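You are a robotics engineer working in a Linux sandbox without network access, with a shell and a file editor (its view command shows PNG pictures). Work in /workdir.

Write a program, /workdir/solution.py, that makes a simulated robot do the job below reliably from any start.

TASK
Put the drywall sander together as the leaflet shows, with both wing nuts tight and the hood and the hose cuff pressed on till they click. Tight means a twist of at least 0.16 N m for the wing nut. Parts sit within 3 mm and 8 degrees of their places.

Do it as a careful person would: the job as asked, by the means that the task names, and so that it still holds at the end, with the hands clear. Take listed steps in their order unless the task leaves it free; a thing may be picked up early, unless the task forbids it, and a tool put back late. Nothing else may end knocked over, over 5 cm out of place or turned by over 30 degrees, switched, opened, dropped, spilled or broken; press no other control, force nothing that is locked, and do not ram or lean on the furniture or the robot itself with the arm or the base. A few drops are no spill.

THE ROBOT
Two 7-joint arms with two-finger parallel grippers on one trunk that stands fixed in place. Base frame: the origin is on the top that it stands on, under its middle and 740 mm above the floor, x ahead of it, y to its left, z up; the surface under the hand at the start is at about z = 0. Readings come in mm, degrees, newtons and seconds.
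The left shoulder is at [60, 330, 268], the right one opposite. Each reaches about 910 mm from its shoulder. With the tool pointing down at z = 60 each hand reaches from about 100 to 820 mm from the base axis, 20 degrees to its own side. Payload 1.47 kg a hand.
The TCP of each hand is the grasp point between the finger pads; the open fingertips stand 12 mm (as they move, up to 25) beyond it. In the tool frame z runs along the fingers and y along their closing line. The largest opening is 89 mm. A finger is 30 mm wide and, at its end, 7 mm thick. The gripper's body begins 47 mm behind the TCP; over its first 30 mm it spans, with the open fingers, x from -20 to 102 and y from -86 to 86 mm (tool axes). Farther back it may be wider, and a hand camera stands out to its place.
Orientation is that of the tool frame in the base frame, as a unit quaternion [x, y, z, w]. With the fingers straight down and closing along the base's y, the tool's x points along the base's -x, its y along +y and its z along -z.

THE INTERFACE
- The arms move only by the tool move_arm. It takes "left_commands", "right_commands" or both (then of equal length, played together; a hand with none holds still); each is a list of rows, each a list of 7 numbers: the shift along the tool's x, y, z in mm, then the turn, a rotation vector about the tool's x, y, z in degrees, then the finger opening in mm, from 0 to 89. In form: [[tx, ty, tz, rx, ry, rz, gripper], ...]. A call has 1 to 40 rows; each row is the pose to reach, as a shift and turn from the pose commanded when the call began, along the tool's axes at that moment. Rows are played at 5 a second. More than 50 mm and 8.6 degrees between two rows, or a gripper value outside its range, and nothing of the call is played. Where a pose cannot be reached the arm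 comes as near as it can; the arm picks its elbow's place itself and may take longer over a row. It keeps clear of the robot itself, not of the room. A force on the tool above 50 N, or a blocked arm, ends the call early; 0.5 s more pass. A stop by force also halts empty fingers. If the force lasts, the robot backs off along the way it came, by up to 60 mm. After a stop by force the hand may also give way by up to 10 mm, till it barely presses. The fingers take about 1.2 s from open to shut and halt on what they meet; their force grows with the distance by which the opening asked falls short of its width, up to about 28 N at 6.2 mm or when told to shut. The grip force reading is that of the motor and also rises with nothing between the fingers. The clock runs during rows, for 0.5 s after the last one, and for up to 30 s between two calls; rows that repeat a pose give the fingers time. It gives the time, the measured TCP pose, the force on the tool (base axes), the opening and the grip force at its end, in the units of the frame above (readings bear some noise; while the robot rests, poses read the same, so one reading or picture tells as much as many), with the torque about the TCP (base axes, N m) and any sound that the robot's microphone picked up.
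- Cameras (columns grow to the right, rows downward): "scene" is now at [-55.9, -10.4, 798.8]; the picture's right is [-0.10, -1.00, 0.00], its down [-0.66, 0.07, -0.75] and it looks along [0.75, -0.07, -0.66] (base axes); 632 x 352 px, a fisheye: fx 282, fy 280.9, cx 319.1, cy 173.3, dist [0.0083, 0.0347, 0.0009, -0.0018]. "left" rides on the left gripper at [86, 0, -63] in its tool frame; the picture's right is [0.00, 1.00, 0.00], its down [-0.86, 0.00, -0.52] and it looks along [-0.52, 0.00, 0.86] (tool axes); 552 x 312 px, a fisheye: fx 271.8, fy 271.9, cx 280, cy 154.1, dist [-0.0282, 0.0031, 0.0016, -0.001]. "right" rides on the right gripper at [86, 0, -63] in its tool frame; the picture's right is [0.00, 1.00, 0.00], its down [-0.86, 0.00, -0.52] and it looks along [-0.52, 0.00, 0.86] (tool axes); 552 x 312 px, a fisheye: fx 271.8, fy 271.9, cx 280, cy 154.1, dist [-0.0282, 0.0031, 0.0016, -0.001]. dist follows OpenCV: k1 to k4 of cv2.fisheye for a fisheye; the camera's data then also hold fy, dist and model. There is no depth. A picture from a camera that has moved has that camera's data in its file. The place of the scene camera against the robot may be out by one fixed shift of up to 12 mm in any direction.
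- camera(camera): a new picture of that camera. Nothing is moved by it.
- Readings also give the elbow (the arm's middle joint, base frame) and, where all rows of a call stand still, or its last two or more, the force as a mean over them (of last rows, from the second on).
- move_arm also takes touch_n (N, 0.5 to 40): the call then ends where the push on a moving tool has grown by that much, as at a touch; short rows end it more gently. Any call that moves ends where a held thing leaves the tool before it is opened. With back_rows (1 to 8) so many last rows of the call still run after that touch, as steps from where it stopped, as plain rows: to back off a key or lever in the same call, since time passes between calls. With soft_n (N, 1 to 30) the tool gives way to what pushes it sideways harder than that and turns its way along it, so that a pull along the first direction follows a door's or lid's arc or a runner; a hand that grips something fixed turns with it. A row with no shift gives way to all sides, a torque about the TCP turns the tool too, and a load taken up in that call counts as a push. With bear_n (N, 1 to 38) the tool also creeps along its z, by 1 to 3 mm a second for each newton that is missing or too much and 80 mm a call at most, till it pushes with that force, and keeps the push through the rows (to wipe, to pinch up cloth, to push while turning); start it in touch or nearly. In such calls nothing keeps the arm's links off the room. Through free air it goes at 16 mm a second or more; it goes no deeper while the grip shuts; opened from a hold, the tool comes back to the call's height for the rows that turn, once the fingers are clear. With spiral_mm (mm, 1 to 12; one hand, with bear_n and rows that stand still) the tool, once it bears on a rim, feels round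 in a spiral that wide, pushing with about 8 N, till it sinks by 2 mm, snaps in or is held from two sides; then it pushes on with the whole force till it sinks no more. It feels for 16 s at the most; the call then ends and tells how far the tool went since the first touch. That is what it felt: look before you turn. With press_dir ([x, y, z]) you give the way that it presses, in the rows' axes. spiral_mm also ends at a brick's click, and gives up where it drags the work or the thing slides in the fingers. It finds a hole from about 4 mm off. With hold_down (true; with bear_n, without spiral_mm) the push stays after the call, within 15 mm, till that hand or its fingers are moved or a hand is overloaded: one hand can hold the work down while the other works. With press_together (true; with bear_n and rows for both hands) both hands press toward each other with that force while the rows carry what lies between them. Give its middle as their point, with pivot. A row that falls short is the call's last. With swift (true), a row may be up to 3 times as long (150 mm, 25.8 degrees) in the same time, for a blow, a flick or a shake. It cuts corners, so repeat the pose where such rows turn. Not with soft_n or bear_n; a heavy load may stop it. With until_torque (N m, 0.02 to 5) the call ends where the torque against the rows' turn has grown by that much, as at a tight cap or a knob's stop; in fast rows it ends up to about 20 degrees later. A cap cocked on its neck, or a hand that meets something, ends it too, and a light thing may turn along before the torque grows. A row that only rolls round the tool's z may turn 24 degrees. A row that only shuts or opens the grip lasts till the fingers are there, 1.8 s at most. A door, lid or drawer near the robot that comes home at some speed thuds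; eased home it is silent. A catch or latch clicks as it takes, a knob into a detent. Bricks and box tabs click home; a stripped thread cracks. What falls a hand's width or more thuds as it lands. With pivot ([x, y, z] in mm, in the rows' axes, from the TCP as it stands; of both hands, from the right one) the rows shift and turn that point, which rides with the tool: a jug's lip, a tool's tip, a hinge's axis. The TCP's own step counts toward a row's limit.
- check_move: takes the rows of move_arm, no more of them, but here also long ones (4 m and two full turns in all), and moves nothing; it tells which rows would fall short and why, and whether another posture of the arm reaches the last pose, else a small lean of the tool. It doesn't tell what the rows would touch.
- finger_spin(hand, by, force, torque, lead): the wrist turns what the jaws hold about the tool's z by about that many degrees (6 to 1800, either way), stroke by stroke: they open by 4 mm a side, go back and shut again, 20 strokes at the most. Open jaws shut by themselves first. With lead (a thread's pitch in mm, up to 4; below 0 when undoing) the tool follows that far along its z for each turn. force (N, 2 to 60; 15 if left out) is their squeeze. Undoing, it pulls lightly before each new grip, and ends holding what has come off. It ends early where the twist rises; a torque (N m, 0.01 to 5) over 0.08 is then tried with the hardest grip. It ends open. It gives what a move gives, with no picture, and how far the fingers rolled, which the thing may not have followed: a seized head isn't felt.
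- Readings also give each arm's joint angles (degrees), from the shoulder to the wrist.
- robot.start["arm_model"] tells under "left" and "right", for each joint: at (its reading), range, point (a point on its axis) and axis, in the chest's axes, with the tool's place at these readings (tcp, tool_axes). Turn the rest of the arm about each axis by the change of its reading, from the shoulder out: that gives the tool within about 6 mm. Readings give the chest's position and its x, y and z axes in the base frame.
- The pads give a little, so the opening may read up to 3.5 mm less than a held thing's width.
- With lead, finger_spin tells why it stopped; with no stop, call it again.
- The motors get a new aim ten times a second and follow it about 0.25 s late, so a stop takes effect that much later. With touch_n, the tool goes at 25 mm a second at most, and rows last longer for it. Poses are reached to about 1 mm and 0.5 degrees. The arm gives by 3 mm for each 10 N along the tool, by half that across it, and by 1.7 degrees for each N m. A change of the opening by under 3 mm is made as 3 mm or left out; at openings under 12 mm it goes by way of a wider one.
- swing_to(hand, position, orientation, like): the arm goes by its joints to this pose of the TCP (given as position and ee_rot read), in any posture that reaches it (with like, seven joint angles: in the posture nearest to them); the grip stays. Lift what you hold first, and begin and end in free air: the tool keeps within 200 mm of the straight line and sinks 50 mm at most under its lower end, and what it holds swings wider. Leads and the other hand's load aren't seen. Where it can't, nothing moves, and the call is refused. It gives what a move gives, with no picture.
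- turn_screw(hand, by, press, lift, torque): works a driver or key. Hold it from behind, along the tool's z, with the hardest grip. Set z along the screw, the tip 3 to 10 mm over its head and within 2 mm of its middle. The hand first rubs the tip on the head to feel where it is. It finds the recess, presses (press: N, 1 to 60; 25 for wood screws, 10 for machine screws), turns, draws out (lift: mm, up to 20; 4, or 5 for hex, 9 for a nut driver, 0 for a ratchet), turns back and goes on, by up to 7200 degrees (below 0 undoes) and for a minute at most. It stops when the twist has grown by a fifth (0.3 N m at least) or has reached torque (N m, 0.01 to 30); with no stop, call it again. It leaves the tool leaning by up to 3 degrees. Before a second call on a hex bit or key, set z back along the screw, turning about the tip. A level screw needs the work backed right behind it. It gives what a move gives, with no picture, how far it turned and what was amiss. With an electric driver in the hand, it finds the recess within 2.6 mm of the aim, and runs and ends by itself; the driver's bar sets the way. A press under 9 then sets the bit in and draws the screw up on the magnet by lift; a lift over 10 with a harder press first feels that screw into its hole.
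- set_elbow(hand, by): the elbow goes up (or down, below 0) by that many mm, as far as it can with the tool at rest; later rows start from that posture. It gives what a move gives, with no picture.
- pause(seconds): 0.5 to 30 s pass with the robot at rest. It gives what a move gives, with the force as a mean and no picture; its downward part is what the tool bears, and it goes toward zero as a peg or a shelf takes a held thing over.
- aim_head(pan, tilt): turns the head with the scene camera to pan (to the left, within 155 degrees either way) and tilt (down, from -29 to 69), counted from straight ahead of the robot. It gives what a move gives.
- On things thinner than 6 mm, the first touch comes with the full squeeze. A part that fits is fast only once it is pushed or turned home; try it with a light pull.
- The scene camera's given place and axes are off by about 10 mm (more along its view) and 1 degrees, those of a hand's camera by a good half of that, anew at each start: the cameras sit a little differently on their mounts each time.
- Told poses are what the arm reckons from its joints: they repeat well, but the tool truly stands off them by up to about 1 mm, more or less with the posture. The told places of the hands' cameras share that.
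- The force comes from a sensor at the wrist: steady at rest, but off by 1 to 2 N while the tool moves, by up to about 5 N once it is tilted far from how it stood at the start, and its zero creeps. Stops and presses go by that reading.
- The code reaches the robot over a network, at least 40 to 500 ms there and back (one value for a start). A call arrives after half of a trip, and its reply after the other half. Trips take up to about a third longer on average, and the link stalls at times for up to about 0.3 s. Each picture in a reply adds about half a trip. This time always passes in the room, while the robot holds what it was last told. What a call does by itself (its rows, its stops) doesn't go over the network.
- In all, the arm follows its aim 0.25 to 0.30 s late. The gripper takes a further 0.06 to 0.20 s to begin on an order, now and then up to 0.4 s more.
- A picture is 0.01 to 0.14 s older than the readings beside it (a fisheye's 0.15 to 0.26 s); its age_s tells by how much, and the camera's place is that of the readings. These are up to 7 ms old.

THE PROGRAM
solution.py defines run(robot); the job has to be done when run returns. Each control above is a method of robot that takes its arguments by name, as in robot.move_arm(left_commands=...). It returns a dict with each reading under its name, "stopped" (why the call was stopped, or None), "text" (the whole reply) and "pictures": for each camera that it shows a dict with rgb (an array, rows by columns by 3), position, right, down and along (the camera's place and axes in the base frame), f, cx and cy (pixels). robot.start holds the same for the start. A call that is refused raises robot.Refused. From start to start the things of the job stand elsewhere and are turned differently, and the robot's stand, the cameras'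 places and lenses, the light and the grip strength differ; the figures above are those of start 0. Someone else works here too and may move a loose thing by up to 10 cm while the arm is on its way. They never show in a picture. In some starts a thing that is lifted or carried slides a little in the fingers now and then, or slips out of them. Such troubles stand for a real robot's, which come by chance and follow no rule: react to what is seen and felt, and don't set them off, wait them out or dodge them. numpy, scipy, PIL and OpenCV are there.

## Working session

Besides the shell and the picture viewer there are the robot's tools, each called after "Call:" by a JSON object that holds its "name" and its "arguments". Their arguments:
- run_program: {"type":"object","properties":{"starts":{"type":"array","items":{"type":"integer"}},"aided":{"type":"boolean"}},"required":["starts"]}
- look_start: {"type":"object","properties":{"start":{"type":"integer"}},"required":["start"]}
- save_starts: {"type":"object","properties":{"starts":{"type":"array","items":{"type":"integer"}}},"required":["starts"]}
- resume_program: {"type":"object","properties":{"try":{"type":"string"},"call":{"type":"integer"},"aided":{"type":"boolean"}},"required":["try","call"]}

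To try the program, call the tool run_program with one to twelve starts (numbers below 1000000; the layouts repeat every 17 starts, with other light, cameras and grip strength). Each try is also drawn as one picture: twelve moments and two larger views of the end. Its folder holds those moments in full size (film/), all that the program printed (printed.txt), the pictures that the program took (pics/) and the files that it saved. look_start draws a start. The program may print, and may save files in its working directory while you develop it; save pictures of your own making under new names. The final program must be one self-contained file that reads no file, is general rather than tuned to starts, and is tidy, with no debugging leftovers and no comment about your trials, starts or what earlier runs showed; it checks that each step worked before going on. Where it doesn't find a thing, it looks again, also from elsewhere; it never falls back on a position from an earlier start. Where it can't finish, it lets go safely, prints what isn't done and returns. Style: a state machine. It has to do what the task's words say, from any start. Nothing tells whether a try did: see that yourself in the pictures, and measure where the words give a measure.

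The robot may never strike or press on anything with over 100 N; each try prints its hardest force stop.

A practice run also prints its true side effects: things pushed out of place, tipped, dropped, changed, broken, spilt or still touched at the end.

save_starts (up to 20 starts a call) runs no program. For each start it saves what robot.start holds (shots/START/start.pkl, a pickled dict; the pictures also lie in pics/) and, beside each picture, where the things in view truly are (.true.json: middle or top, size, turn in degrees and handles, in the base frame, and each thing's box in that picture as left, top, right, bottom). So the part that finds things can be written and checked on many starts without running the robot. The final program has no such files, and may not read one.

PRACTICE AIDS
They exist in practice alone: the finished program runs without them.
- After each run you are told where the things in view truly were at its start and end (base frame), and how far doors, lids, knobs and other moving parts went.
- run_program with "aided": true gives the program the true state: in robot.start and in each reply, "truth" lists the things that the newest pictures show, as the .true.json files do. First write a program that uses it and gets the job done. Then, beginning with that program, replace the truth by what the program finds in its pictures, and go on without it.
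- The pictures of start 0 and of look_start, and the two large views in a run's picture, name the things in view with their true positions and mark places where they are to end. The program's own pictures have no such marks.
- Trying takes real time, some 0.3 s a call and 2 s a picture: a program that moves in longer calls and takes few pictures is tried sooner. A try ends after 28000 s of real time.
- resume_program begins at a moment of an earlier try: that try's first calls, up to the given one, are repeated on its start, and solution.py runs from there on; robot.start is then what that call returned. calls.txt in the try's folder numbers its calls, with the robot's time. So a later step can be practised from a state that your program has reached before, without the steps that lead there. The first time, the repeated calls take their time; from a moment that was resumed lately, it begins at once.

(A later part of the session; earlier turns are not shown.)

```bash
cd /workdir; cat src/60_hands.py src/70_job.py
```

```text
# ---------------------------------------------------------------- handling

THREAD_PITCH, NUT_TRAVEL = 1.0, 6.0
SNUG_TORQUE, TIGHT_TORQUE, LEAST_TORQUE = 0.1, 0.3, 0.22


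def pecks(shape):
    """The shifts, and for a long part the turns too, with which a way in is felt for; the least first."""
    yaws = (0, 0.9, -0.9) if shape in (GRID, HOOD) else (0,)
    tries = [(1.4 * (i + j / 2), 1.4 * j * np.sqrt(0.75), yaw) for i in range(-4, 5) for j in range(-4, 5) for yaw in yaws]
    tries.sort(key=lambda peck: (round(np.hypot(*peck[:2]) + 2 * abs(peck[2]), 1), heading(peck)))
    return tries[:37 + 7 * (len(yaws) - 1)]


class Fit:
    """How a part goes in.

    ledge: how high over its seat it stands when it misses; aside: how far off it surely misses;
    force: the push to feel with; depth: how far it sinks by that push at least;
    pusher: the opening of the fingertips that press it on till it clicks, if it has to click.
    """

    def __init__(self, ledge, aside, force, depth, pusher=None):
        self.ledge, self.aside, self.force, self.depth, self.pusher = ledge, aside, force, depth, pusher


FITS = {
    BAR: Fit(20, 5, 7, 17.5),
    NUT: Fit(10, 5, 8, 2.5),
    GRID: Fit(8, 4.5, 4, 5.5),
    HOOD: Fit(8, 3.5, 4, 4.5, pusher=0),
    RING: Fit(47, 5, 6, 44.5),
    CUFF: Fit(27, 5, 8, 6, pusher=18),
}


class Load:
    """A part in the fingers: its pose in the tool frame, and the width at which it is held."""

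    def __init__(self, part, in_hand, width):
        self.part, self.in_hand, self.width = part, in_hand, width


def height(T):
    return T[2, 3]


class Hand:
    """What one arm does with parts."""

    def __init__(self, arm):
        self.arm, self.cell, self.room = arm, arm.cell, arm.cell.room

    def holds(self):
        load = self.arm.load
        return load is not None and self.arm.width > max(load.width - 6, 0.4 * load.width)

    def check_hold(self):
        if not self.holds():
            raise Setback(f"the {self.arm.load.part.shape.name} slipped out of the fingers")

    def rise(self, by):
        self.arm.move(shift(z=by) @ self.arm.commanded, step=15)

    def lower(self, goal, force, slow=12.0):
        """Lowers the load till it touches; the tool's height then, or None if it did not touch."""
        touched = self.arm.feel(goal, force, slow)
        self.check_hold()
        return height(self.arm.tool) if touched else None

    def approach(self, tool, opening):
        self.arm.other.park()
        self.arm.grip(opening)
        self.arm.travel(shift(z=HOVER) @ tool, then=[tool], rest=1)

    def take(self, part, grasp):
        """From above it, closes on a part and lifts it."""
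        arm, tool = self.arm, part.place @ grasp.tool
        if arm.feel(tool, 6, slow=8):
            if height(arm.tool) > height(tool) + 2:
                raise Setback(f"the fingers met something on their way to the {part.shape.name}")
            self.rise(tip_length(grasp.width) - tip_length(grasp.opening))
        width = arm.grip(0)
        if not max(grasp.width - 4, 1.2) < width < grasp.width + 3:
            arm.grip(grasp.opening)
            raise Setback(f"the fingers did not close rightly on the {part.shape.name}")
        missed = (inverse(arm.tool) @ tool)[:3, 3] * (1, 0, 1)
        arm.load = Load(part, shift(*missed) @ inverse(grasp.tool), width)
        part.place = None
        self.rise(HOVER)
        self.check_hold()

    def let_go(self, gap_each_side):
        """Opens the fingers; returns where the load was."""
        arm = self.arm
        place = arm.tool @ arm.load.in_hand
        arm.load = None
        arm.grip(arm.width + 2 * gap_each_side)
        return place

    def withdraw(self):
        """Lifts the hand into free air, opening it first if it grips something that is to stay."""
        arm = self.arm
        if arm.load is None and arm.opening < arm.width - 1:
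            arm.grip(arm.width + 8)
        if height(arm.commanded) < TRAVEL_HEIGHT - 5:
            arm.move(raised(arm.commanded, min(height(arm.commanded) + 90, TRAVEL_HEIGHT)), step=15)

    def carry_to_any(self, plans):
        """Carries the load to the first pose that can be reached; each plan is that pose and those to follow."""
        self.arm.other.park()
        for index, (goal, *then) in enumerate(plans):
            with contextlib.suppress(Blocked):
                self.arm.travel(goal, then, rest=1)
                self.check_hold()
                return index
        raise Blocked(f"no clear way for the {self.arm.load.part.shape.name}")

    def put_down(self, places):
        part = self.arm.load.part
        tools = [place @ inverse(self.arm.load.in_hand) for place in places]
        tool = tools[self.carry_to_any([(shift(z=HOVER) @ tool, tool) for tool in tools])]
        if self.lower(shift(z=-6) @ tool, 4, slow=16) is None:
            self.lower(shift(z=-16) @ tool, 4)
        place = self.let_go(2)
        self.arm.grip(self.arm.width + 12)
        self.rise(HOVER)
        middle = apply(place, part.shape.middle)
        part.place = settled(part.shape, part.shape.resting(pose(place[:3, :3]), middle, self.room.ground(middle)))

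    def insert(self, seats):
        """Brings the load onto the first of these seats within reach, by feel; returns that seat."""
        arm, shape = self.arm, self.arm.load.part.shape
        fit = FITS[shape]
        homes = [self.room.plate.place @ seat @ inverse(arm.load.in_hand) for seat in seats]
        index = self.carry_to_any([[shift(z=fit.ledge + HOVER) @ home] + [home @ turn for turn in turns_at_seat(shape)]
                                   for home in homes])
        ledge = self.find_ledge(shift(z=fit.ledge) @ homes[index], fit)
        for x, y, yaw in pecks(shape):
            spot = shift(x, y) @ ledge @ spin(z=yaw)
            arm.play([raised(arm.commanded, height(ledge) + 2.5)] + [shift(z=2.5) @ spot] * 2)
            reached = self.lower(shift(z=-4) @ spot, fit.force)
            if reached is None or reached < height(ledge) - 2.5:
                break
        else:
            raise Setback(f"the {shape.name} found no way in")
        for force in (fit.force, 16):
            self.lower(shift(z=-fit.ledge - 3 - force / 3) @ spot, force, slow=10 + force / 3)
            if height(ledge) - height(arm.tool) > fit.depth:
                return seats[index]
        raise Setback(f"the {shape.name} sticks on its way in")

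    def find_ledge(self, expected, fit):
        """Sets the load down beside its way in, to feel how high it stands when it misses."""
        arm, above = self.arm, self.arm.commanded
        for side in both(fit.aside):
            arm.move(above @ shift(y=side), rest=1)
            touched = self.lower(shift(z=-3.5) @ expected @ shift(y=side), fit.force)
            if touched is not None and touched < height(expected) + 14:
                slid = shift(z=touched - height(expected)) @ expected
                arm.load.in_hand = inverse(slid) @ expected @ arm.load.in_hand
                return slid
            arm.move(above @ shift(y=side))
        raise Setback(f"the seat for the {arm.load.part.shape.name} is not where it was seen")

    def press_on(self, part, place):
        """Presses a part that sits loosely at a place down with the fingertips; tells whether it clicked."""
        arm, opening, clicks = self.arm, FITS[part.shape].pusher, self.cell.clicks
        top = part.shape.corners[:, 2].max() + tip_length(opening)
        above = raised(arm.commanded, height(place) + top + 8)
        arm.move(above)
        arm.grip(opening)
        for force in (36, 39):
            arm.feel(shift(z=height(part.place) + top - 17 - height(above)) @ above, force, slow=60)
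            arm.move(above, rest=1)
            if self.cell.clicks > clicks:
                return True
        return False

    def twist(self):
        """The torque against the hand's roll."""
        return -self.arm.read("ft_torque") @ self.arm.tool[:3, 2]

    def roll_from(self, start):
        return (heading(start[:3, 0]) - heading(self.arm.commanded[:3, 0]) + 45) % 360 - 45

    def catch_wings(self):
        """Closes on a nut's wings, clear of its hub; returns how far the hand had to rise for it."""
        risen = 0
        for _ in range(4):
            width = self.arm.grip(0)
            if 1.2 < width < 8:
                return risen
            step = 2 if width >= 8 else -2
            self.arm.grip(24)
            self.rise(step)
            risen += step
        raise Setback("the wing nut's wings were not caught")

    def screw_down(self):
        """Turns the nut in the fingers down its thread, half a turn at a time, and twists it tight."""
        arm, turned = self.arm, 0.0
        start, slack = arm.commanded, self.twist()
        for _ in range(2 * int(NUT_TRAVEL / THREAD_PITCH) + 10):
            roll = self.roll_from(start)
            if roll > 172:
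                arm.play([start @ spin(z=roll)])
                arm.grip(48)
                arm.play([arm.commanded @ spin(z=-angle) for angle in [*range(20, 181, 20), 180]])
                slack, roll = self.twist(), roll - 180
                start = shift(z=self.catch_wings()) @ start
            angles = np.linspace(roll, 180, int((180 - roll) / 7.5) + 2)
            stroke = [start @ shift(z=3.5 + THREAD_PITCH * (angle - roll) / 360) @ spin(z=angle) for angle in angles]
            arm.play(stroke[:1] * 2, pressing=True)
            snug = arm.play(stroke[1:], pressing=True, until_torque=SNUG_TORQUE)
            turn = self.roll_from(start) - roll
            start, turned = start @ shift(z=THREAD_PITCH * turn / 360), turned + turn
            if snug and self.tighten(start, slack):
                return turned * THREAD_PITCH / 360
        raise Setback("the wing nut does not get tight")

    def tighten(self, start, slack):
        """Twists a snug nut on, bearing down on it so that the plate stays put; tells whether it got tight."""
        arm, roll, torque = self.arm, self.roll_from(start), 0.0
        pressed = start @ shift(z=6.5)
        for angle in roll + np.arange(0, 45, 4):
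            arm.play([pressed @ spin(z=angle)] * 3, pressing=True)
            torque = self.twist() - slack
            if torque > TIGHT_TORQUE:
                break
        arm.play([pressed @ spin(z=angle - 2), start @ spin(z=angle - 2)])
        return torque > LEAST_TORQUE
# ---------------------------------------------------------------- the job

STEPS = (BAR, BAR, NUT, NUT, GRID, HOOD, RING, CUFF)
MOST_SETBACKS, MOST_RESTAGINGS = 9, 8


class State(enum.Enum):
    SURVEY = enum.auto()
    CHOOSE = enum.auto()
    MEASURE = enum.auto()
    PLAN = enum.auto()
    PICK = enum.auto()
    RESTAGE = enum.auto()
    FIT = enum.auto()
    SCREW = enum.auto()
    PRESS = enum.auto()
    ADVANCE = enum.auto()
    RECOVER = enum.auto()
    FINISH = enum.auto()


class Job:
    """The state machine: each state is a method that does its work and names the next state."""

    def __init__(self, robot):
        self.cell = Cell(robot)
        self.room = self.cell.room
        self.eyes, self.planner = Eyes(self.cell), Planner(self.cell)
        self.hands = {arm: Hand(arm) for arm in self.cell.arms}
        self.step = self.setbacks = self.restagings = self.clicks = 0
        self.part = self.arm = self.move = None
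        self.surveyed = False
        self.measured_by = []
        self.troubles = collections.Counter()

    @property
    def hand(self):
        return self.hands[self.arm]

    def run(self):
        state = State.SURVEY
        while state is not None:
            try:
                state = getattr(self, state.name.lower())()
            except Exception as trouble:
                state = self.after_setback(state, trouble)

    def after_setback(self, state, trouble):
        print(f"{state.name.lower()}: {trouble}")
        self.setbacks += 1
        self.troubles[self.part] += 1
        if state is State.FINISH:
            return None
        return State.RECOVER if self.setbacks <= MOST_SETBACKS else State.FINISH

    def survey(self):
        for arm in self.cell.arms:
            arm.draw_back()
        self.surveyed = False
        self.eyes.survey(scatter=40 if self.setbacks else 0)
        self.surveyed = True
        return State.CHOOSE

    def choose(self):
        """Picks the part for the step: of two alike, the one that gave less trouble and lies more freely."""
        shape = STEPS[self.step]
        parts = [part for part in self.room.loose() if part.shape is shape and part.place is not None]
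        if not parts:
            self.surveyed = False
            raise Setback(f"no {shape.name} was found")
        self.part = min(parts, key=lambda part: (self.troubles[part], -self.room.space_round(part)))
        self.arm = min(self.cell.arms, key=lambda arm: np.linalg.norm(arm.chain.shoulder - self.part.middle))
        self.measured_by = []
        return State.MEASURE

    def measure(self):
        self.measured_by.append(self.arm)
        try:
            self.eyes.measure(self.arm, self.part)
        except Blocked:
            if self.arm.other in self.measured_by:
                raise
            self.arm = self.arm.other
            return State.MEASURE
        return State.PLAN

    def plan(self):
        self.move = self.planner.plan(self.part, self.arm)
        if self.move is None:
            raise Setback(f"no way to take the {self.part.shape.name}")
        self.arm = self.move.grasp.arm
        return State.PICK if self.arm in self.measured_by else State.MEASURE

    def pick(self):
        grasp, part = self.move.grasp, self.part
        if self.move.seats:
            self.eyes.measure_plate(self.arm)
        tool = part.place @ grasp.tool
        self.planner.spurned.append(tool)
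        self.hand.approach(tool, grasp.opening)
        self.eyes.confirm(self.arm, part)
        self.hand.take(part, grasp)
        self.planner.spurned.pop()
        return State.FIT if self.move.seats else State.RESTAGE

    def restage(self):
        """Puts the part down so that it can be taken for fitting."""
        self.hand.put_down(self.move.places)
        self.restagings += 1
        if self.restagings > MOST_RESTAGINGS:
            raise Setback(f"the {self.part.shape.name} does not come to stand as it should")
        self.measured_by = []
        return State.MEASURE

    def fit(self):
        self.clicks = self.cell.clicks
        self.part.seat = self.hand.insert(self.move.seats)
        self.room.move_plate(self.room.plate.place)
        if self.part.shape is NUT:
            return State.SCREW
        if FITS[self.part.shape].pusher is not None:
            return State.PRESS
        self.hand.let_go(4)
        return State.ADVANCE

    def screw(self):
        self.arm.load = None
        travel = self.hand.screw_down()
        if travel < NUT_TRAVEL - 2.5:
            raise Setback("the wing nut got tight before it was down")
        return State.ADVANCE

    def press(self):
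        place = self.hand.let_go(4)
        if self.cell.clicks == self.clicks and not self.hand.press_on(self.part, place):
            self.part.seat = None
            raise Setback(f"the {self.part.shape.name} did not click")
        return State.ADVANCE

    def advance(self):
        self.hand.withdraw()
        self.step += 1
        self.setbacks = self.restagings = 0
        return State.CHOOSE if self.step < len(STEPS) else State.FINISH

    def set_down_load(self, hand):
        """Puts a part that is still held on a free spot; looks for one that has slipped out."""
        arm, load = hand.arm, hand.arm.load
        if hand.holds():
            hand.put_down(self.planner.places_for(arm))
        else:
            arm.load = None
            self.eyes.seek(arm, arm.tool[:3, 3])
            self.surveyed &= load.part.place is not None

    def recover(self):
        for hand in self.hands.values():
            hand.withdraw()
            if hand.arm.load:
                self.set_down_load(hand)
        return State.CHOOSE if self.surveyed and self.setbacks % 4 else State.SURVEY

    def finish(self):
        """Leaves the hands empty and clear, and tells what is not done."""
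        if self.step < len(STEPS):
            print("not done:", ", ".join(shape.name for shape in STEPS[self.step:]))
        else:
            print("the sander is assembled")
        for hand in self.hands.values():
            hand.withdraw()
            if hand.holds():
                self.set_down_load(hand)
            with contextlib.suppress(Setback):
                hand.arm.park()


def run(robot):
    Job(robot).run()
```

```bash
cd /workdir; cat src/25_vision.py
```

```text
# ---------------------------------------------------------------- seeing

def ramp(value, zero, one):
    return np.clip((value - zero) / (one - zero), 0, 1).astype(np.float32)


def sample(image, pixels):
    pixels = np.asarray(pixels, np.float32)
    return cv2.remap(image, pixels[..., 0], pixels[..., 1], cv2.INTER_LINEAR, borderValue=0)


def soften(image, sigma):
    small = cv2.resize(image, None, fx=1 / 8, fy=1 / 8, interpolation=cv2.INTER_AREA)
    return cv2.resize(cv2.GaussianBlur(small, (0, 0), sigma / 8), image.shape[::-1])


def filled(mask):
    """A mask without its holes."""
    solid = np.zeros(mask.shape, np.uint8)
    rims, _ = cv2.findContours((mask > 0.5).astype(np.uint8), cv2.RETR_EXTERNAL, cv2.CHAIN_APPROX_SIMPLE)
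    cv2.drawContours(solid, [rim for rim in rims if cv2.contourArea(rim) < 0.15 * mask.size], -1, 1, -1)
    return np.maximum(mask, cv2.erode(solid, np.ones((3, 3))))


class Picture:
    """A hand camera's picture, with its geometry and its colour masks."""

    def __init__(self, data, arm):
        self.data, self.arm = data, arm
        self.tool, self.opening = arm.tool, arm.width
        axes = np.array([data["right"], data["down"], data["along"]], float).T
        self.told = inverse(self.tool) @ pose(Rotation.from_matrix(axes).as_matrix(), data["position"])
        self.rgb = np.asarray(data["rgb"], np.float32)
        self.size = self.rgb.shape[1::-1]
        self.lit = cv2.erode((cv2.blur(self.rgb.max(2), (5, 5)) > 6).astype(np.uint8), np.ones((7, 7)))
        self.masks = self.colour_masks()

    def colour_masks(self):
        """Soft masks, judged against the tan of the table so that a colour cast drops out."""
        red, green, blue = np.moveaxis(np.log(cv2.GaussianBlur(self.rgb, (0, 0), 0.7) + 6), 2, 0)
        warmth, redness = red - blue, red - green
        tan = (warmth > 0.25) & (warmth < 0.9) & (redness > 0.1 * warmth) & (redness < 0.6 * warmth) & (green > 4)
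        if tan.sum() < 500:
            tan = self.lit > 0
        warmth, redness = warmth - np.median(warmth[tan]), redness - np.median(redness[tan])
        light = green - np.median(green[tan])
        table = ((np.abs(warmth) < 0.12) & (np.abs(redness) < 0.12) & (self.lit > 0)).astype(np.float32)
        self.light = light - soften(light * table, 40) / (soften(table, 40) + 0.02)
        masks = {"blue": ramp(warmth, -0.8, -1.3), "red": filled(ramp(redness, 0.3, 0.7))}
        plain = (1 - ramp(warmth, -0.8, -1.1)) * (1 - masks["red"]) * self.lit
        black = ramp(self.light, -0.35, -0.6) * ramp(self.light + 2.5 * warmth, -0.7, -1.1)
        masks["black"] = filled(black * plain)
        masks["untanned"] = ramp(warmth, -0.13, -0.31)
        masks["grey"] = masks["untanned"] * plain
        masks["white"] = masks["grey"] * ramp(self.light, -0.45, -0.2)
        masks["slats"] = filled(cv2.morphologyEx(masks["white"], cv2.MORPH_CLOSE, np.ones((3, 3))))
        masks["hood"] = np.maximum(ramp(warmth, -0.7, -1.1), black)
        masks["paper"] = (masks["untanned"] + masks["white"]) / 2
        masks["steel"] = masks["grey"] * ramp(warmth, -0.31, -0.41)
        wood = np.clip(cv2.GaussianBlur(redness, (0, 0), 0.8), -0.03, 0.1)
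        ridges = cv2.morphologyEx(wood, cv2.MORPH_TOPHAT, np.ones((11, 11)))
        masks["rim"] = ramp(ridges, 0.015, 0.06) * (1 - masks["red"])
        grooves = cv2.morphologyEx(self.light, cv2.MORPH_BLACKHAT, np.ones((9, 9)))
        masks["rim face"] = cv2.GaussianBlur(ramp(grooves, 0, 0.8) * masks["rim"], (0, 0), 1.2)
        return masks

    def camera(self, mount=None):
        mount = self.arm.mount if mount is None else mount
        return self.tool @ pose(mount[:3, :3] @ self.told[:3, :3], self.told[:3, 3] + mount[:3, 3])

    @property
    def eye(self):
        return self.camera()[:3, 3]

    def project(self, points, mount=None):
        x, y, z = np.moveaxis(apply(inverse(self.camera(mount)), points), -1, 0)
        off = np.hypot(x, y) + 1e-9
        angle = np.minimum(np.arctan2(off, z), 1.5)
        bent = angle * np.polyval([*self.data["dist"][::-1], 1], angle ** 2) / off
        return np.stack([self.data["cx"] + self.data["f"] * bent * x, self.data["cy"] + self.data["fy"] * bent * y], -1)

    def open_view(self, hidden=()):
        """Where the picture is not covered by the fingers or by the things named."""
        view = self.lit.copy()
        covers = [(self.tool, solid) for solid in finger_solids(self.opening)]
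        for place, solid in covers + [(thing.place, solid) for thing in hidden for solid in thing.shape.solids]:
            corners = apply(place, solid.corners)
            if apply(inverse(self.camera()), corners)[:, 2].max() > 20:
                pixels = self.project(np.vstack([corners, (corners + np.roll(corners, 1, 0)) / 2]))
                cv2.fillConvexPoly(view, cv2.convexHull(pixels.round().astype(np.int32)), 0)
        margin = 5 if self.arm.calibrated else 25
        return cv2.erode(view, np.ones((margin, margin))).astype(np.float32)

    def shows(self, point, margin=20):
        pixel = self.project(point)
        return np.all(pixel > margin) and np.all(pixel < np.array(self.size) - margin)


class Chart:
    """A level plane as a raster, onto which pictures and outlines are cast."""

    def __init__(self, middle, half, scale, yaw=0.0):
        self.frame, self.scale = shift(*middle) @ spin(z=yaw), scale
        self.reach = np.ceil(np.array(half, float) * scale).astype(int)
        self.shape = tuple(2 * self.reach[::-1] + 1)

    def points(self, cells):
        flat = (np.asarray(cells, float) - self.reach) / self.scale
        return apply(self.frame, np.concatenate([flat, np.zeros(flat.shape[:-1] + (1,))], -1))

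    def cells(self, points, eye=None):
        """Where points fall on the chart, straight down or as seen from an eye."""
        local = apply(inverse(self.frame), points)
        if eye is not None:
            eye = apply(inverse(self.frame), eye)
            local = eye + (local - eye) * eye[2] / np.maximum(eye[2] - local[..., 2:], 0.1 * eye[2])
        return local[..., :2] * self.scale + self.reach

    def grid(self):
        return self.points(np.moveaxis(np.indices(self.shape)[::-1], 0, -1))

    def pixels(self, picture):
        return picture.project(self.grid()).astype(np.float32)

    def shadow(self, solids, place, eye=None):
        image = np.zeros(self.shape, np.uint8)
        for solid in solids:
            hull = cv2.convexHull((self.cells(apply(place, solid.corners), eye) * 16).astype(np.int32))
            cv2.fillConvexPoly(image, hull, 1, shift=4)
        return image


def contour(solids, place, picture, spacing):
    """Points on a shape's outline as a picture sees it (in the shape's frame), with outward normals."""
    eye = picture.eye
    corners = [apply(place, solid.corners) for solid in solids]
    along = np.vstack(corners).mean(0) - eye
    along /= np.linalg.norm(along)
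    right = np.cross(picture.camera()[:3, 1], along)
    axes = np.array([right, np.cross(along, right)]) / np.linalg.norm(right)

    def flat(points):
        return (points - eye) @ axes.T / np.maximum((points - eye) @ along, 1)[:, None]

    rims = [points[cv2.convexHull(flat(points).astype(np.float32), returnPoints=False)[:, 0]] for points in corners]
    found, ahead = [], []
    for rim in rims:
        loop = np.vstack([rim, rim[:1]])
        run = np.r_[0, np.cumsum(np.linalg.norm(np.diff(flat(loop), axis=0), axis=1))]
        marks = np.arange(0.3, run[-1] * np.linalg.norm(rim.mean(0) - eye) / spacing)
        marks *= spacing / np.linalg.norm(rim.mean(0) - eye)
        here, next_ = (np.stack([np.interp(marks + d, run, loop[:, k]) for k in range(3)], 1) for d in (0, 1e-4))
        keep = np.ones(len(here), bool)
        for other in rims:
            if other is not rim:
                a = flat(other)
                edge = np.roll(a, -1, 0) - a
                offset = flat(here)[:, None] - a
                side = (edge[:, 0] * offset[..., 1] - edge[:, 1] * offset[..., 0]) / np.linalg.norm(edge, axis=1)
                keep &= side.min(1) < -0.003
        found.append(here[keep])
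        ahead.append(next_[keep])
    found, ahead = np.vstack(found), np.vstack(ahead)
    tangent = picture.project(ahead) - picture.project(found)
    tangent /= np.linalg.norm(tangent, axis=1, keepdims=True) + 1e-12
    return apply(inverse(place), found), np.c_[tangent[:, 1], -tangent[:, 0]]


def edge_search(picture, mask, view, pixels, normals, reach):
    """How far along each normal a thing ends, how clean that edge is (0 to 1), and whether it is in view."""
    def profile(image, steps):
        return sample(image, pixels[:, None] + steps[..., None] * normals[:, None])

    steps = np.arange(-reach - 3, reach + 3.1, 0.5)
    total = np.c_[np.zeros(len(pixels)), np.cumsum(profile(picture.masks[mask], steps), 1)]
    drop = (2 * total[:, 6:-6] - total[:, :-12] - total[:, 12:]) / 6
    places = steps[5:-6] + 0.25
    offset = places[(drop - 0.25 * (places / reach) ** 2).argmax(1)]
    across = np.arange(-2.5, 2.6, 0.5)
    for _ in range(2):
        colours = profile(picture.rgb, offset[:, None] + across)
        inside, outside = colours[:, :2].mean(1, keepdims=True), colours[:, -2:].mean(1, keepdims=True)
        contrast = np.sum((inside - outside) ** 2, -1)
        share = np.sum((colours - outside) * (inside - outside), -1) / (contrast + 1)
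        offset = offset + np.clip(np.sum(np.clip(share[:, 1:-1], 0, 1) - 0.5, 1) / 2, -1, 1)
    ends = offset[:, None] + (-2.5, 2.5)
    inner, outer = profile(picture.masks[mask], ends).T
    visible = profile(view, ends).min(1) > 0.99
    return offset, np.clip(inner - outer, 0, 1) * ramp(contrast[:, 0], 30, 150) * visible, visible


class Sighting:
    """A pose fitted to pictures; `match` is the share of the outline that lies on clean edges."""

    def __init__(self, place, match):
        self.place, self.match = place, match


def refine(shape, place, looks, spread, reaches=(7, 4, 2.5, 2.5), mask=None):
    """Fits a shape's outline to (picture, open view) pairs.

    spread: how far the pose may stray, as x, y, z and three turns in the shape's own axes.
    """
    start = place
    spacing = max(shape.radius / 25, 1.2)

    def posed(x):
        return shift(*x[:3]) @ start @ about(shape.middle, spin(*x[3:6]))

    x, match = np.zeros(6 + len(looks)), 0.0
    weights = 1 / np.r_[spread, np.full(len(looks), 0.3)]
    for reach in reaches:
        edges, good, seen = [], 0, 0
        for index, (picture, view) in enumerate(looks):
            points, normals = contour(shape.solids, posed(x), picture, spacing)
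            pixels = picture.project(apply(posed(x), points))
            offset, clean, visible = edge_search(picture, mask or shape.mask, view, pixels, normals, reach)
            edges.append((picture, points, normals, pixels + offset[:, None] * normals, clean * (clean > 0.3)))
            good += np.sum((clean > 0.4) & (np.abs(offset) < 1.2))
            seen += max(visible.sum(), 0.4 * len(points))
        match = good / max(seen, 1)

        def misfit(x):
            place = posed(x)
            return np.concatenate([
                (np.sum((target - picture.project(apply(place, points))) * normals, 1) + x[6 + index]) * clean
                for index, (picture, points, normals, target, clean) in enumerate(edges)])

        for _ in range(3):
            error = misfit(x)
            slope = np.array([misfit(x + 0.01 * unit) - error for unit in np.eye(len(x))]).T / 0.01
            trust = 0.3 / (1 + (error / (0.3 * reach)) ** 2)
            x -= np.linalg.solve(slope.T @ (trust[:, None] * slope) + np.diag(weights ** 2),
                                 slope.T @ (trust * error) + weights ** 2 * x)
    return Sighting(posed(x), match)


def search(shape, near, reach, ground, looks):
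    """Tries a shape in each way of resting and at each yaw round a point; the likeliest poses first."""
    scale = min(40 / shape.radius, 1.6)
    size = 1.5 * shape.radius + 0.6 * shape.corners[:, 2].max() + 8
    middle = (near[0], near[1], ground)
    small, large = Chart(middle, (size, size), scale), Chart(middle, (size + reach, size + reach), scale)
    votes = []
    for picture, view in looks:
        pixels = large.pixels(picture)
        votes.append(sample((2 * picture.masks[shape.mask] - 1) * view, pixels))
    band = np.ones((9, 9), np.uint8)
    found = []
    for rest, yaws in shape.rests:
        tried = []
        for yaw in yaws:
            place = shape.resting(spin(z=yaw) @ rest, near, ground)
            score = 0
            for (picture, _), vote in zip(looks, votes):
                inside = small.shadow(shape.solids, place, picture.eye)
                template = (2.0 * inside - cv2.dilate(inside, band)).astype(np.float32)
                score = score + cv2.matchTemplate(vote, template, cv2.TM_CCORR) / max(np.abs(template).sum(), 1)
            _, best, _, cell = cv2.minMaxLoc(score)
            tried.append((best, shift(*(np.array(cell) - large.reach + small.reach) / scale) @ place))
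        scores = np.array([score for score, _ in tried])
        found += [tried[i] for i in np.flatnonzero(scores >= np.maximum(np.roll(scores, 1), np.roll(scores, -1)))]
    found.sort(key=lambda item: -item[0])
    return [place for score, place in found[:4] if score >= found[0][0] - 0.15 * len(looks)]


def leeway(shape, place, height=0.3, tilt=0.5):
    """The spread for a shape that rests on level ground; a wing nut on its side may also rock."""
    if shape is NUT and place[2, 2] < 0.7:
        tilt += 8
    return [20, 20, height, *(15 * np.abs(place[2, :3]) + tilt)]


def locate(shape, near, reach, ground, looks, guess=None):
    """The best sighting of a shape round a point: resting on the ground, or else propped on something."""
    places = ([] if guess is None else [guess]) + search(shape, near, reach, ground, looks)
    best = max((refine(shape, place, looks, leeway(shape, place)) for place in places), key=lambda s: s.match)
    if best.match < 0.8 and len(looks) > 1 and shape is not PLATE:
        for place in [best.place] + places[:2]:
            propped = refine(shape, place, looks, leeway(shape, place, 5, 12), reaches=(10, 7, 4, 2.5, 2.5))
            if propped.match > best.match + 0.12:
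                best = propped
    return best


def best_looks(pictures, point, radius, hidden, count=2):
    """The pictures that show a place most steeply and most freely, with their open views."""
    disc = point + radius * np.array([(x, y, 0) for x in (-0.7, 0, 0.7) for y in (-0.7, 0, 0.7)])

    def worth(picture):
        sight = picture.eye - point
        return sample(picture.open_view(), picture.project(disc)[None]).mean() ** 2 * sight[2] / (sight @ sight) ** 1.5

    return [(picture, picture.open_view(hidden)) for picture in sorted(pictures, key=worth, reverse=True)[:count]]


def rim_line(inset, count):
    """Points round a board, so far in from its edge."""
    x, y = np.array(BOARD_HALF) - inset
    corners = np.array([(x, y, 0), (-x, y, 0), (-x, -y, 0), (x, -y, 0)])
    return np.vstack([np.linspace(a, b, count + 2)[1:-1] for a, b in zip(corners, np.roll(corners, -1, 0))])


def climb(score, place):
    """The level pose near a given one that scores highest, and its score."""
    def posed(x):
        return shift(*x[:2]) @ place @ spin(z=x[2] / 2)

    simplex = np.vstack([np.zeros(3), 2 * np.eye(3)])
    fit = minimize(lambda x: -score(posed(x)), np.zeros(3), method="Nelder-Mead",
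                   options={"initial_simplex": simplex, "xatol": 0.05})
    return posed(fit.x), -fit.fun


def refine_board(place, pictures):
    """A board's pose from the dark upright faces of its rim."""
    outward = np.repeat([(0, 1, 0), (-1, 0, 0), (0, -1, 0), (1, 0, 0)], 30, 0)
    points = np.vstack([rim_line(0, 30), rim_line(RIM_WIDTH, 30)]) + (BOARD_FLOOR + BOARD_RIM) / 2 * UP
    facing = []
    for picture in pictures:
        sight = apply(inverse(place), picture.eye) - points
        front = np.sum(sight * np.vstack([outward, -outward]), 1) / np.linalg.norm(sight, axis=1)
        facing.append(ramp(front, 0.05, 0.3) * sample(picture.open_view(), picture.project(apply(place, points))[None])[0])

    def score(trial):
        return sum(sample(picture.masks["rim face"], picture.project(apply(trial, points))[None])[0] @ weights
                   for picture, weights in zip(pictures, facing)) - 0.02 * np.sum((trial - place)[:2, 3] ** 2)

    return climb(score, place)[0]


class Mosaic(Chart):
    """The table from straight above, pieced together from pictures."""

    def __init__(self, pictures):
        eyes = np.array([picture.eye[:2] for picture in pictures])
        super().__init__((*(eyes.min(0) + eyes.max(0)) / 2, 10), np.ptp(eyes, axis=0) / 2 + 260, 0.6)
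        self.pictures, self.maps = pictures, [self.pixels(picture) for picture in pictures]
        sights = (picture.eye - self.grid() for picture in pictures)
        self.weights = [((sight[..., 2] / np.linalg.norm(sight, axis=-1)) ** 12).astype(np.float32) for sight in sights]

    def blend(self, mask, hidden):
        total, weight = 0, 2e-3
        for picture, pixels, steep in zip(self.pictures, self.maps, self.weights):
            share = steep * sample(picture.open_view(hidden), pixels)
            total, weight = total + share * sample(picture.masks[mask], pixels), weight + share
        return total / weight

    def blobs(self, shape, hidden):
        """Middles and half lengths of the patches that have a shape's colour and about its size."""
        patches = (self.blend("steel" if shape in (NUT, PLATE) else shape.mask, hidden) > 0.45).astype(np.uint8)
        for thing in hidden:
            patches[cv2.dilate(self.shadow(thing.shape.solids, thing.place), np.ones((5, 5))) > 0] = 0
        _, _, stats, centres = cv2.connectedComponentsWithStats(patches)
        share = stats[:, cv2.CC_STAT_AREA] / self.scale ** 2 / (4 * shape.half[0] * shape.half[1])
        return [(self.points(centres[i]), stats[i, 2:4].max() / self.scale / 2)
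                for i in np.argsort(np.abs(np.log(share))) if i and 0.2 < share[i] < 6]

    def find(self, shape, room, hidden):
        """Sightings of a shape among what is not yet accounted for, the likeliest first."""
        found = []
        for near, size in self.blobs(shape, hidden)[:5]:
            looks = best_looks(self.pictures, near, shape.radius, hidden)
            ground = 0 if shape is PLATE else room.ground(near)
            found.append(locate(shape, near, 15 + np.clip(size - shape.half.min(), 0, 90), ground, looks))
            if found[-1].match > 0.7:
                break
        return sorted((sighting for sighting in found if sighting.match > 0.25), key=lambda s: -s.match)

    def overlay(self, image, stencil, yaws):
        """Lays weighted points (x, y, weight) over an image where they sum highest: the pose and that sum."""
        points = stencil * (1, 1, 0)
        small = Chart((0, 0, 0), (np.linalg.norm(points, axis=1).max() + 2,) * 2, self.scale)
        image = cv2.GaussianBlur(image, (0, 0), 1.2)
        padded = cv2.copyMakeBorder(image, *[small.reach[0]] * 4, cv2.BORDER_CONSTANT)
        tried = []
        for yaw in yaws:
            template = np.zeros(small.shape, np.float32)
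            cells = small.cells(apply(spin(z=yaw), points)).round().astype(int)
            np.add.at(template, (cells[:, 1], cells[:, 0]), stencil[:, 2])
            _, score, _, cell = cv2.minMaxLoc(cv2.matchTemplate(padded, template, cv2.TM_CCORR))
            tried.append((score, shift(*self.points(cell)[:2]) @ spin(z=yaw)))
        return climb(lambda place: sample(image, self.cells(apply(place, points))[None])[0] @ stencil[:, 2],
                     max(tried, key=lambda item: item[0])[1])

    def find_leaflet(self, hidden):
        """The leaflet by its foot: paper behind a straight edge, bare table before it and beside it."""
        def patch(xs, ys, weight):
            return [(x, y, weight / len(xs) / len(ys)) for x in xs for y in ys]

        along, beyond = range(-204, 205, 6), [side * y for side in both(1) for y in (218, 224, 236, 250)]
        stencil = (patch((3, 7), along, 0.5) + patch((15, 30, 50, 80), along, 0.5)
                   + patch((-3, -7, -15), along, -0.8) + patch((-4, 4, 12), beyond, -0.4))
        foot, score = self.overlay(self.blend("paper", hidden), np.array(stencil), range(-30, 31, 3))
        return foot @ spin(y=LEAFLET_LEAN) if score > 0.5 else None

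    def find_board(self, hidden):
        """A board by the reddish line of its rim."""
        stencil = np.vstack([rim_line(inset, 60) + weight / 240 * UP for inset, weight in ((3, 1), (-9, -0.5), (15, -0.5))])
        place, score = self.overlay(self.blend("rim", hidden), stencil, range(0, 180, 3))
        if score < 0.15:
            return None
        return refine_board(place, [picture for picture, _ in best_looks(self.pictures, place[:3, 3], 150, (), 4)])


def find_holes(picture, plate):
    """Pixels of the plate's ten dark holes, as (hole index, pixel) pairs."""
    chart = Chart(apply(plate, (0, 0, PLATE_TOP)), (90, 42), 3.0, heading(plate[:3, 0]))
    pixels = chart.pixels(picture)
    light, view = sample(picture.light, pixels), sample(picture.open_view(), pixels)
    radius = np.hypot(*np.mgrid[-24:25, -24:25]) / chart.scale
    disc, rim = radius < 4, (radius > 6) & (radius < 7.5)
    darkness = cv2.filter2D(light, -1, rim / rim.sum() - disc / disc.sum()) * (cv2.erode(view, np.ones((41, 41))) > 0.99)
    expected = chart.cells(apply(plate, PLATE_HOLES)).round().astype(int)
    loose = cv2.dilate(darkness, np.ones((13, 13)))
    x, y = (np.arange(-36, 37),) * 2
    total = sum(loose[np.ix_(v + y, u + x)] for u, v in expected)
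    offset = np.array(cv2.minMaxLoc(cv2.GaussianBlur(total, (0, 0), 3))[3]) - 36
    holes = []
    for index, (u, v) in enumerate(expected + offset):
        _, best, _, cell = cv2.minMaxLoc(darkness[v - 14:v + 15, u - 14:u + 15])
        u, v = np.array(cell) + (u - 14, v - 14)
        patch = np.exp(light[v - 24:v + 25, u - 24:u + 25])
        if best > 0.3 and patch.shape == disc.shape:
            inside, outside = np.median(patch[disc]), np.median(patch[rim])
            weight = ramp(patch, 0.7 * outside + 0.3 * inside, 0.3 * outside + 0.7 * inside) * (radius < 7)
            if abs(weight.sum() / chart.scale ** 2 / (np.pi * 25) - 1) < 0.25 and weight[rim].mean() < 0.1:
                moments = cv2.moments(weight)
                centre = np.array([moments["m10"], moments["m01"]]) / moments["m00"] + (u - 24, v - 24)
                holes.append((index, picture.project(chart.points(centre))))
    return holes


def fit_holes(pictures, plate, calibrate=False):
    """The plate's pose from its holes, and with `calibrate` the camera's place on the hand too."""
    seen = [(picture, holes) for picture in pictures for holes in [find_holes(picture, plate)] if len(holes) >= 5]
    fewest = 3 if calibrate else 1
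    if len(seen) < fewest:
        return None

    def unpack(x):
        mount = shift(*x[3:6]) @ spin(*x[6:9]) if calibrate else None
        return shift(*x[:2]) @ plate @ spin(z=x[2]), mount

    def misfit(x):
        place, mount = unpack(x)
        errors = [picture.project(apply(place, PLATE_HOLES[[i for i, _ in holes]]), mount) - [p for _, p in holes]
                  for picture, holes in seen]
        return np.r_[np.concatenate(errors).ravel(), x[3:6] / 12, x[6:9] / 1.0]

    while True:
        fit = least_squares(misfit, np.zeros(9 if calibrate else 3), loss="soft_l1", f_scale=0.7)
        errors = [np.sqrt(np.mean(part ** 2))
                  for part in np.split(fit.fun, np.cumsum([2 * len(holes) for _, holes in seen]))[:-1]]
        if max(errors) < 1.5:
            return unpack(fit.x)
        del seen[np.argmax(errors)]
        if len(seen) < fewest:
            return None
```

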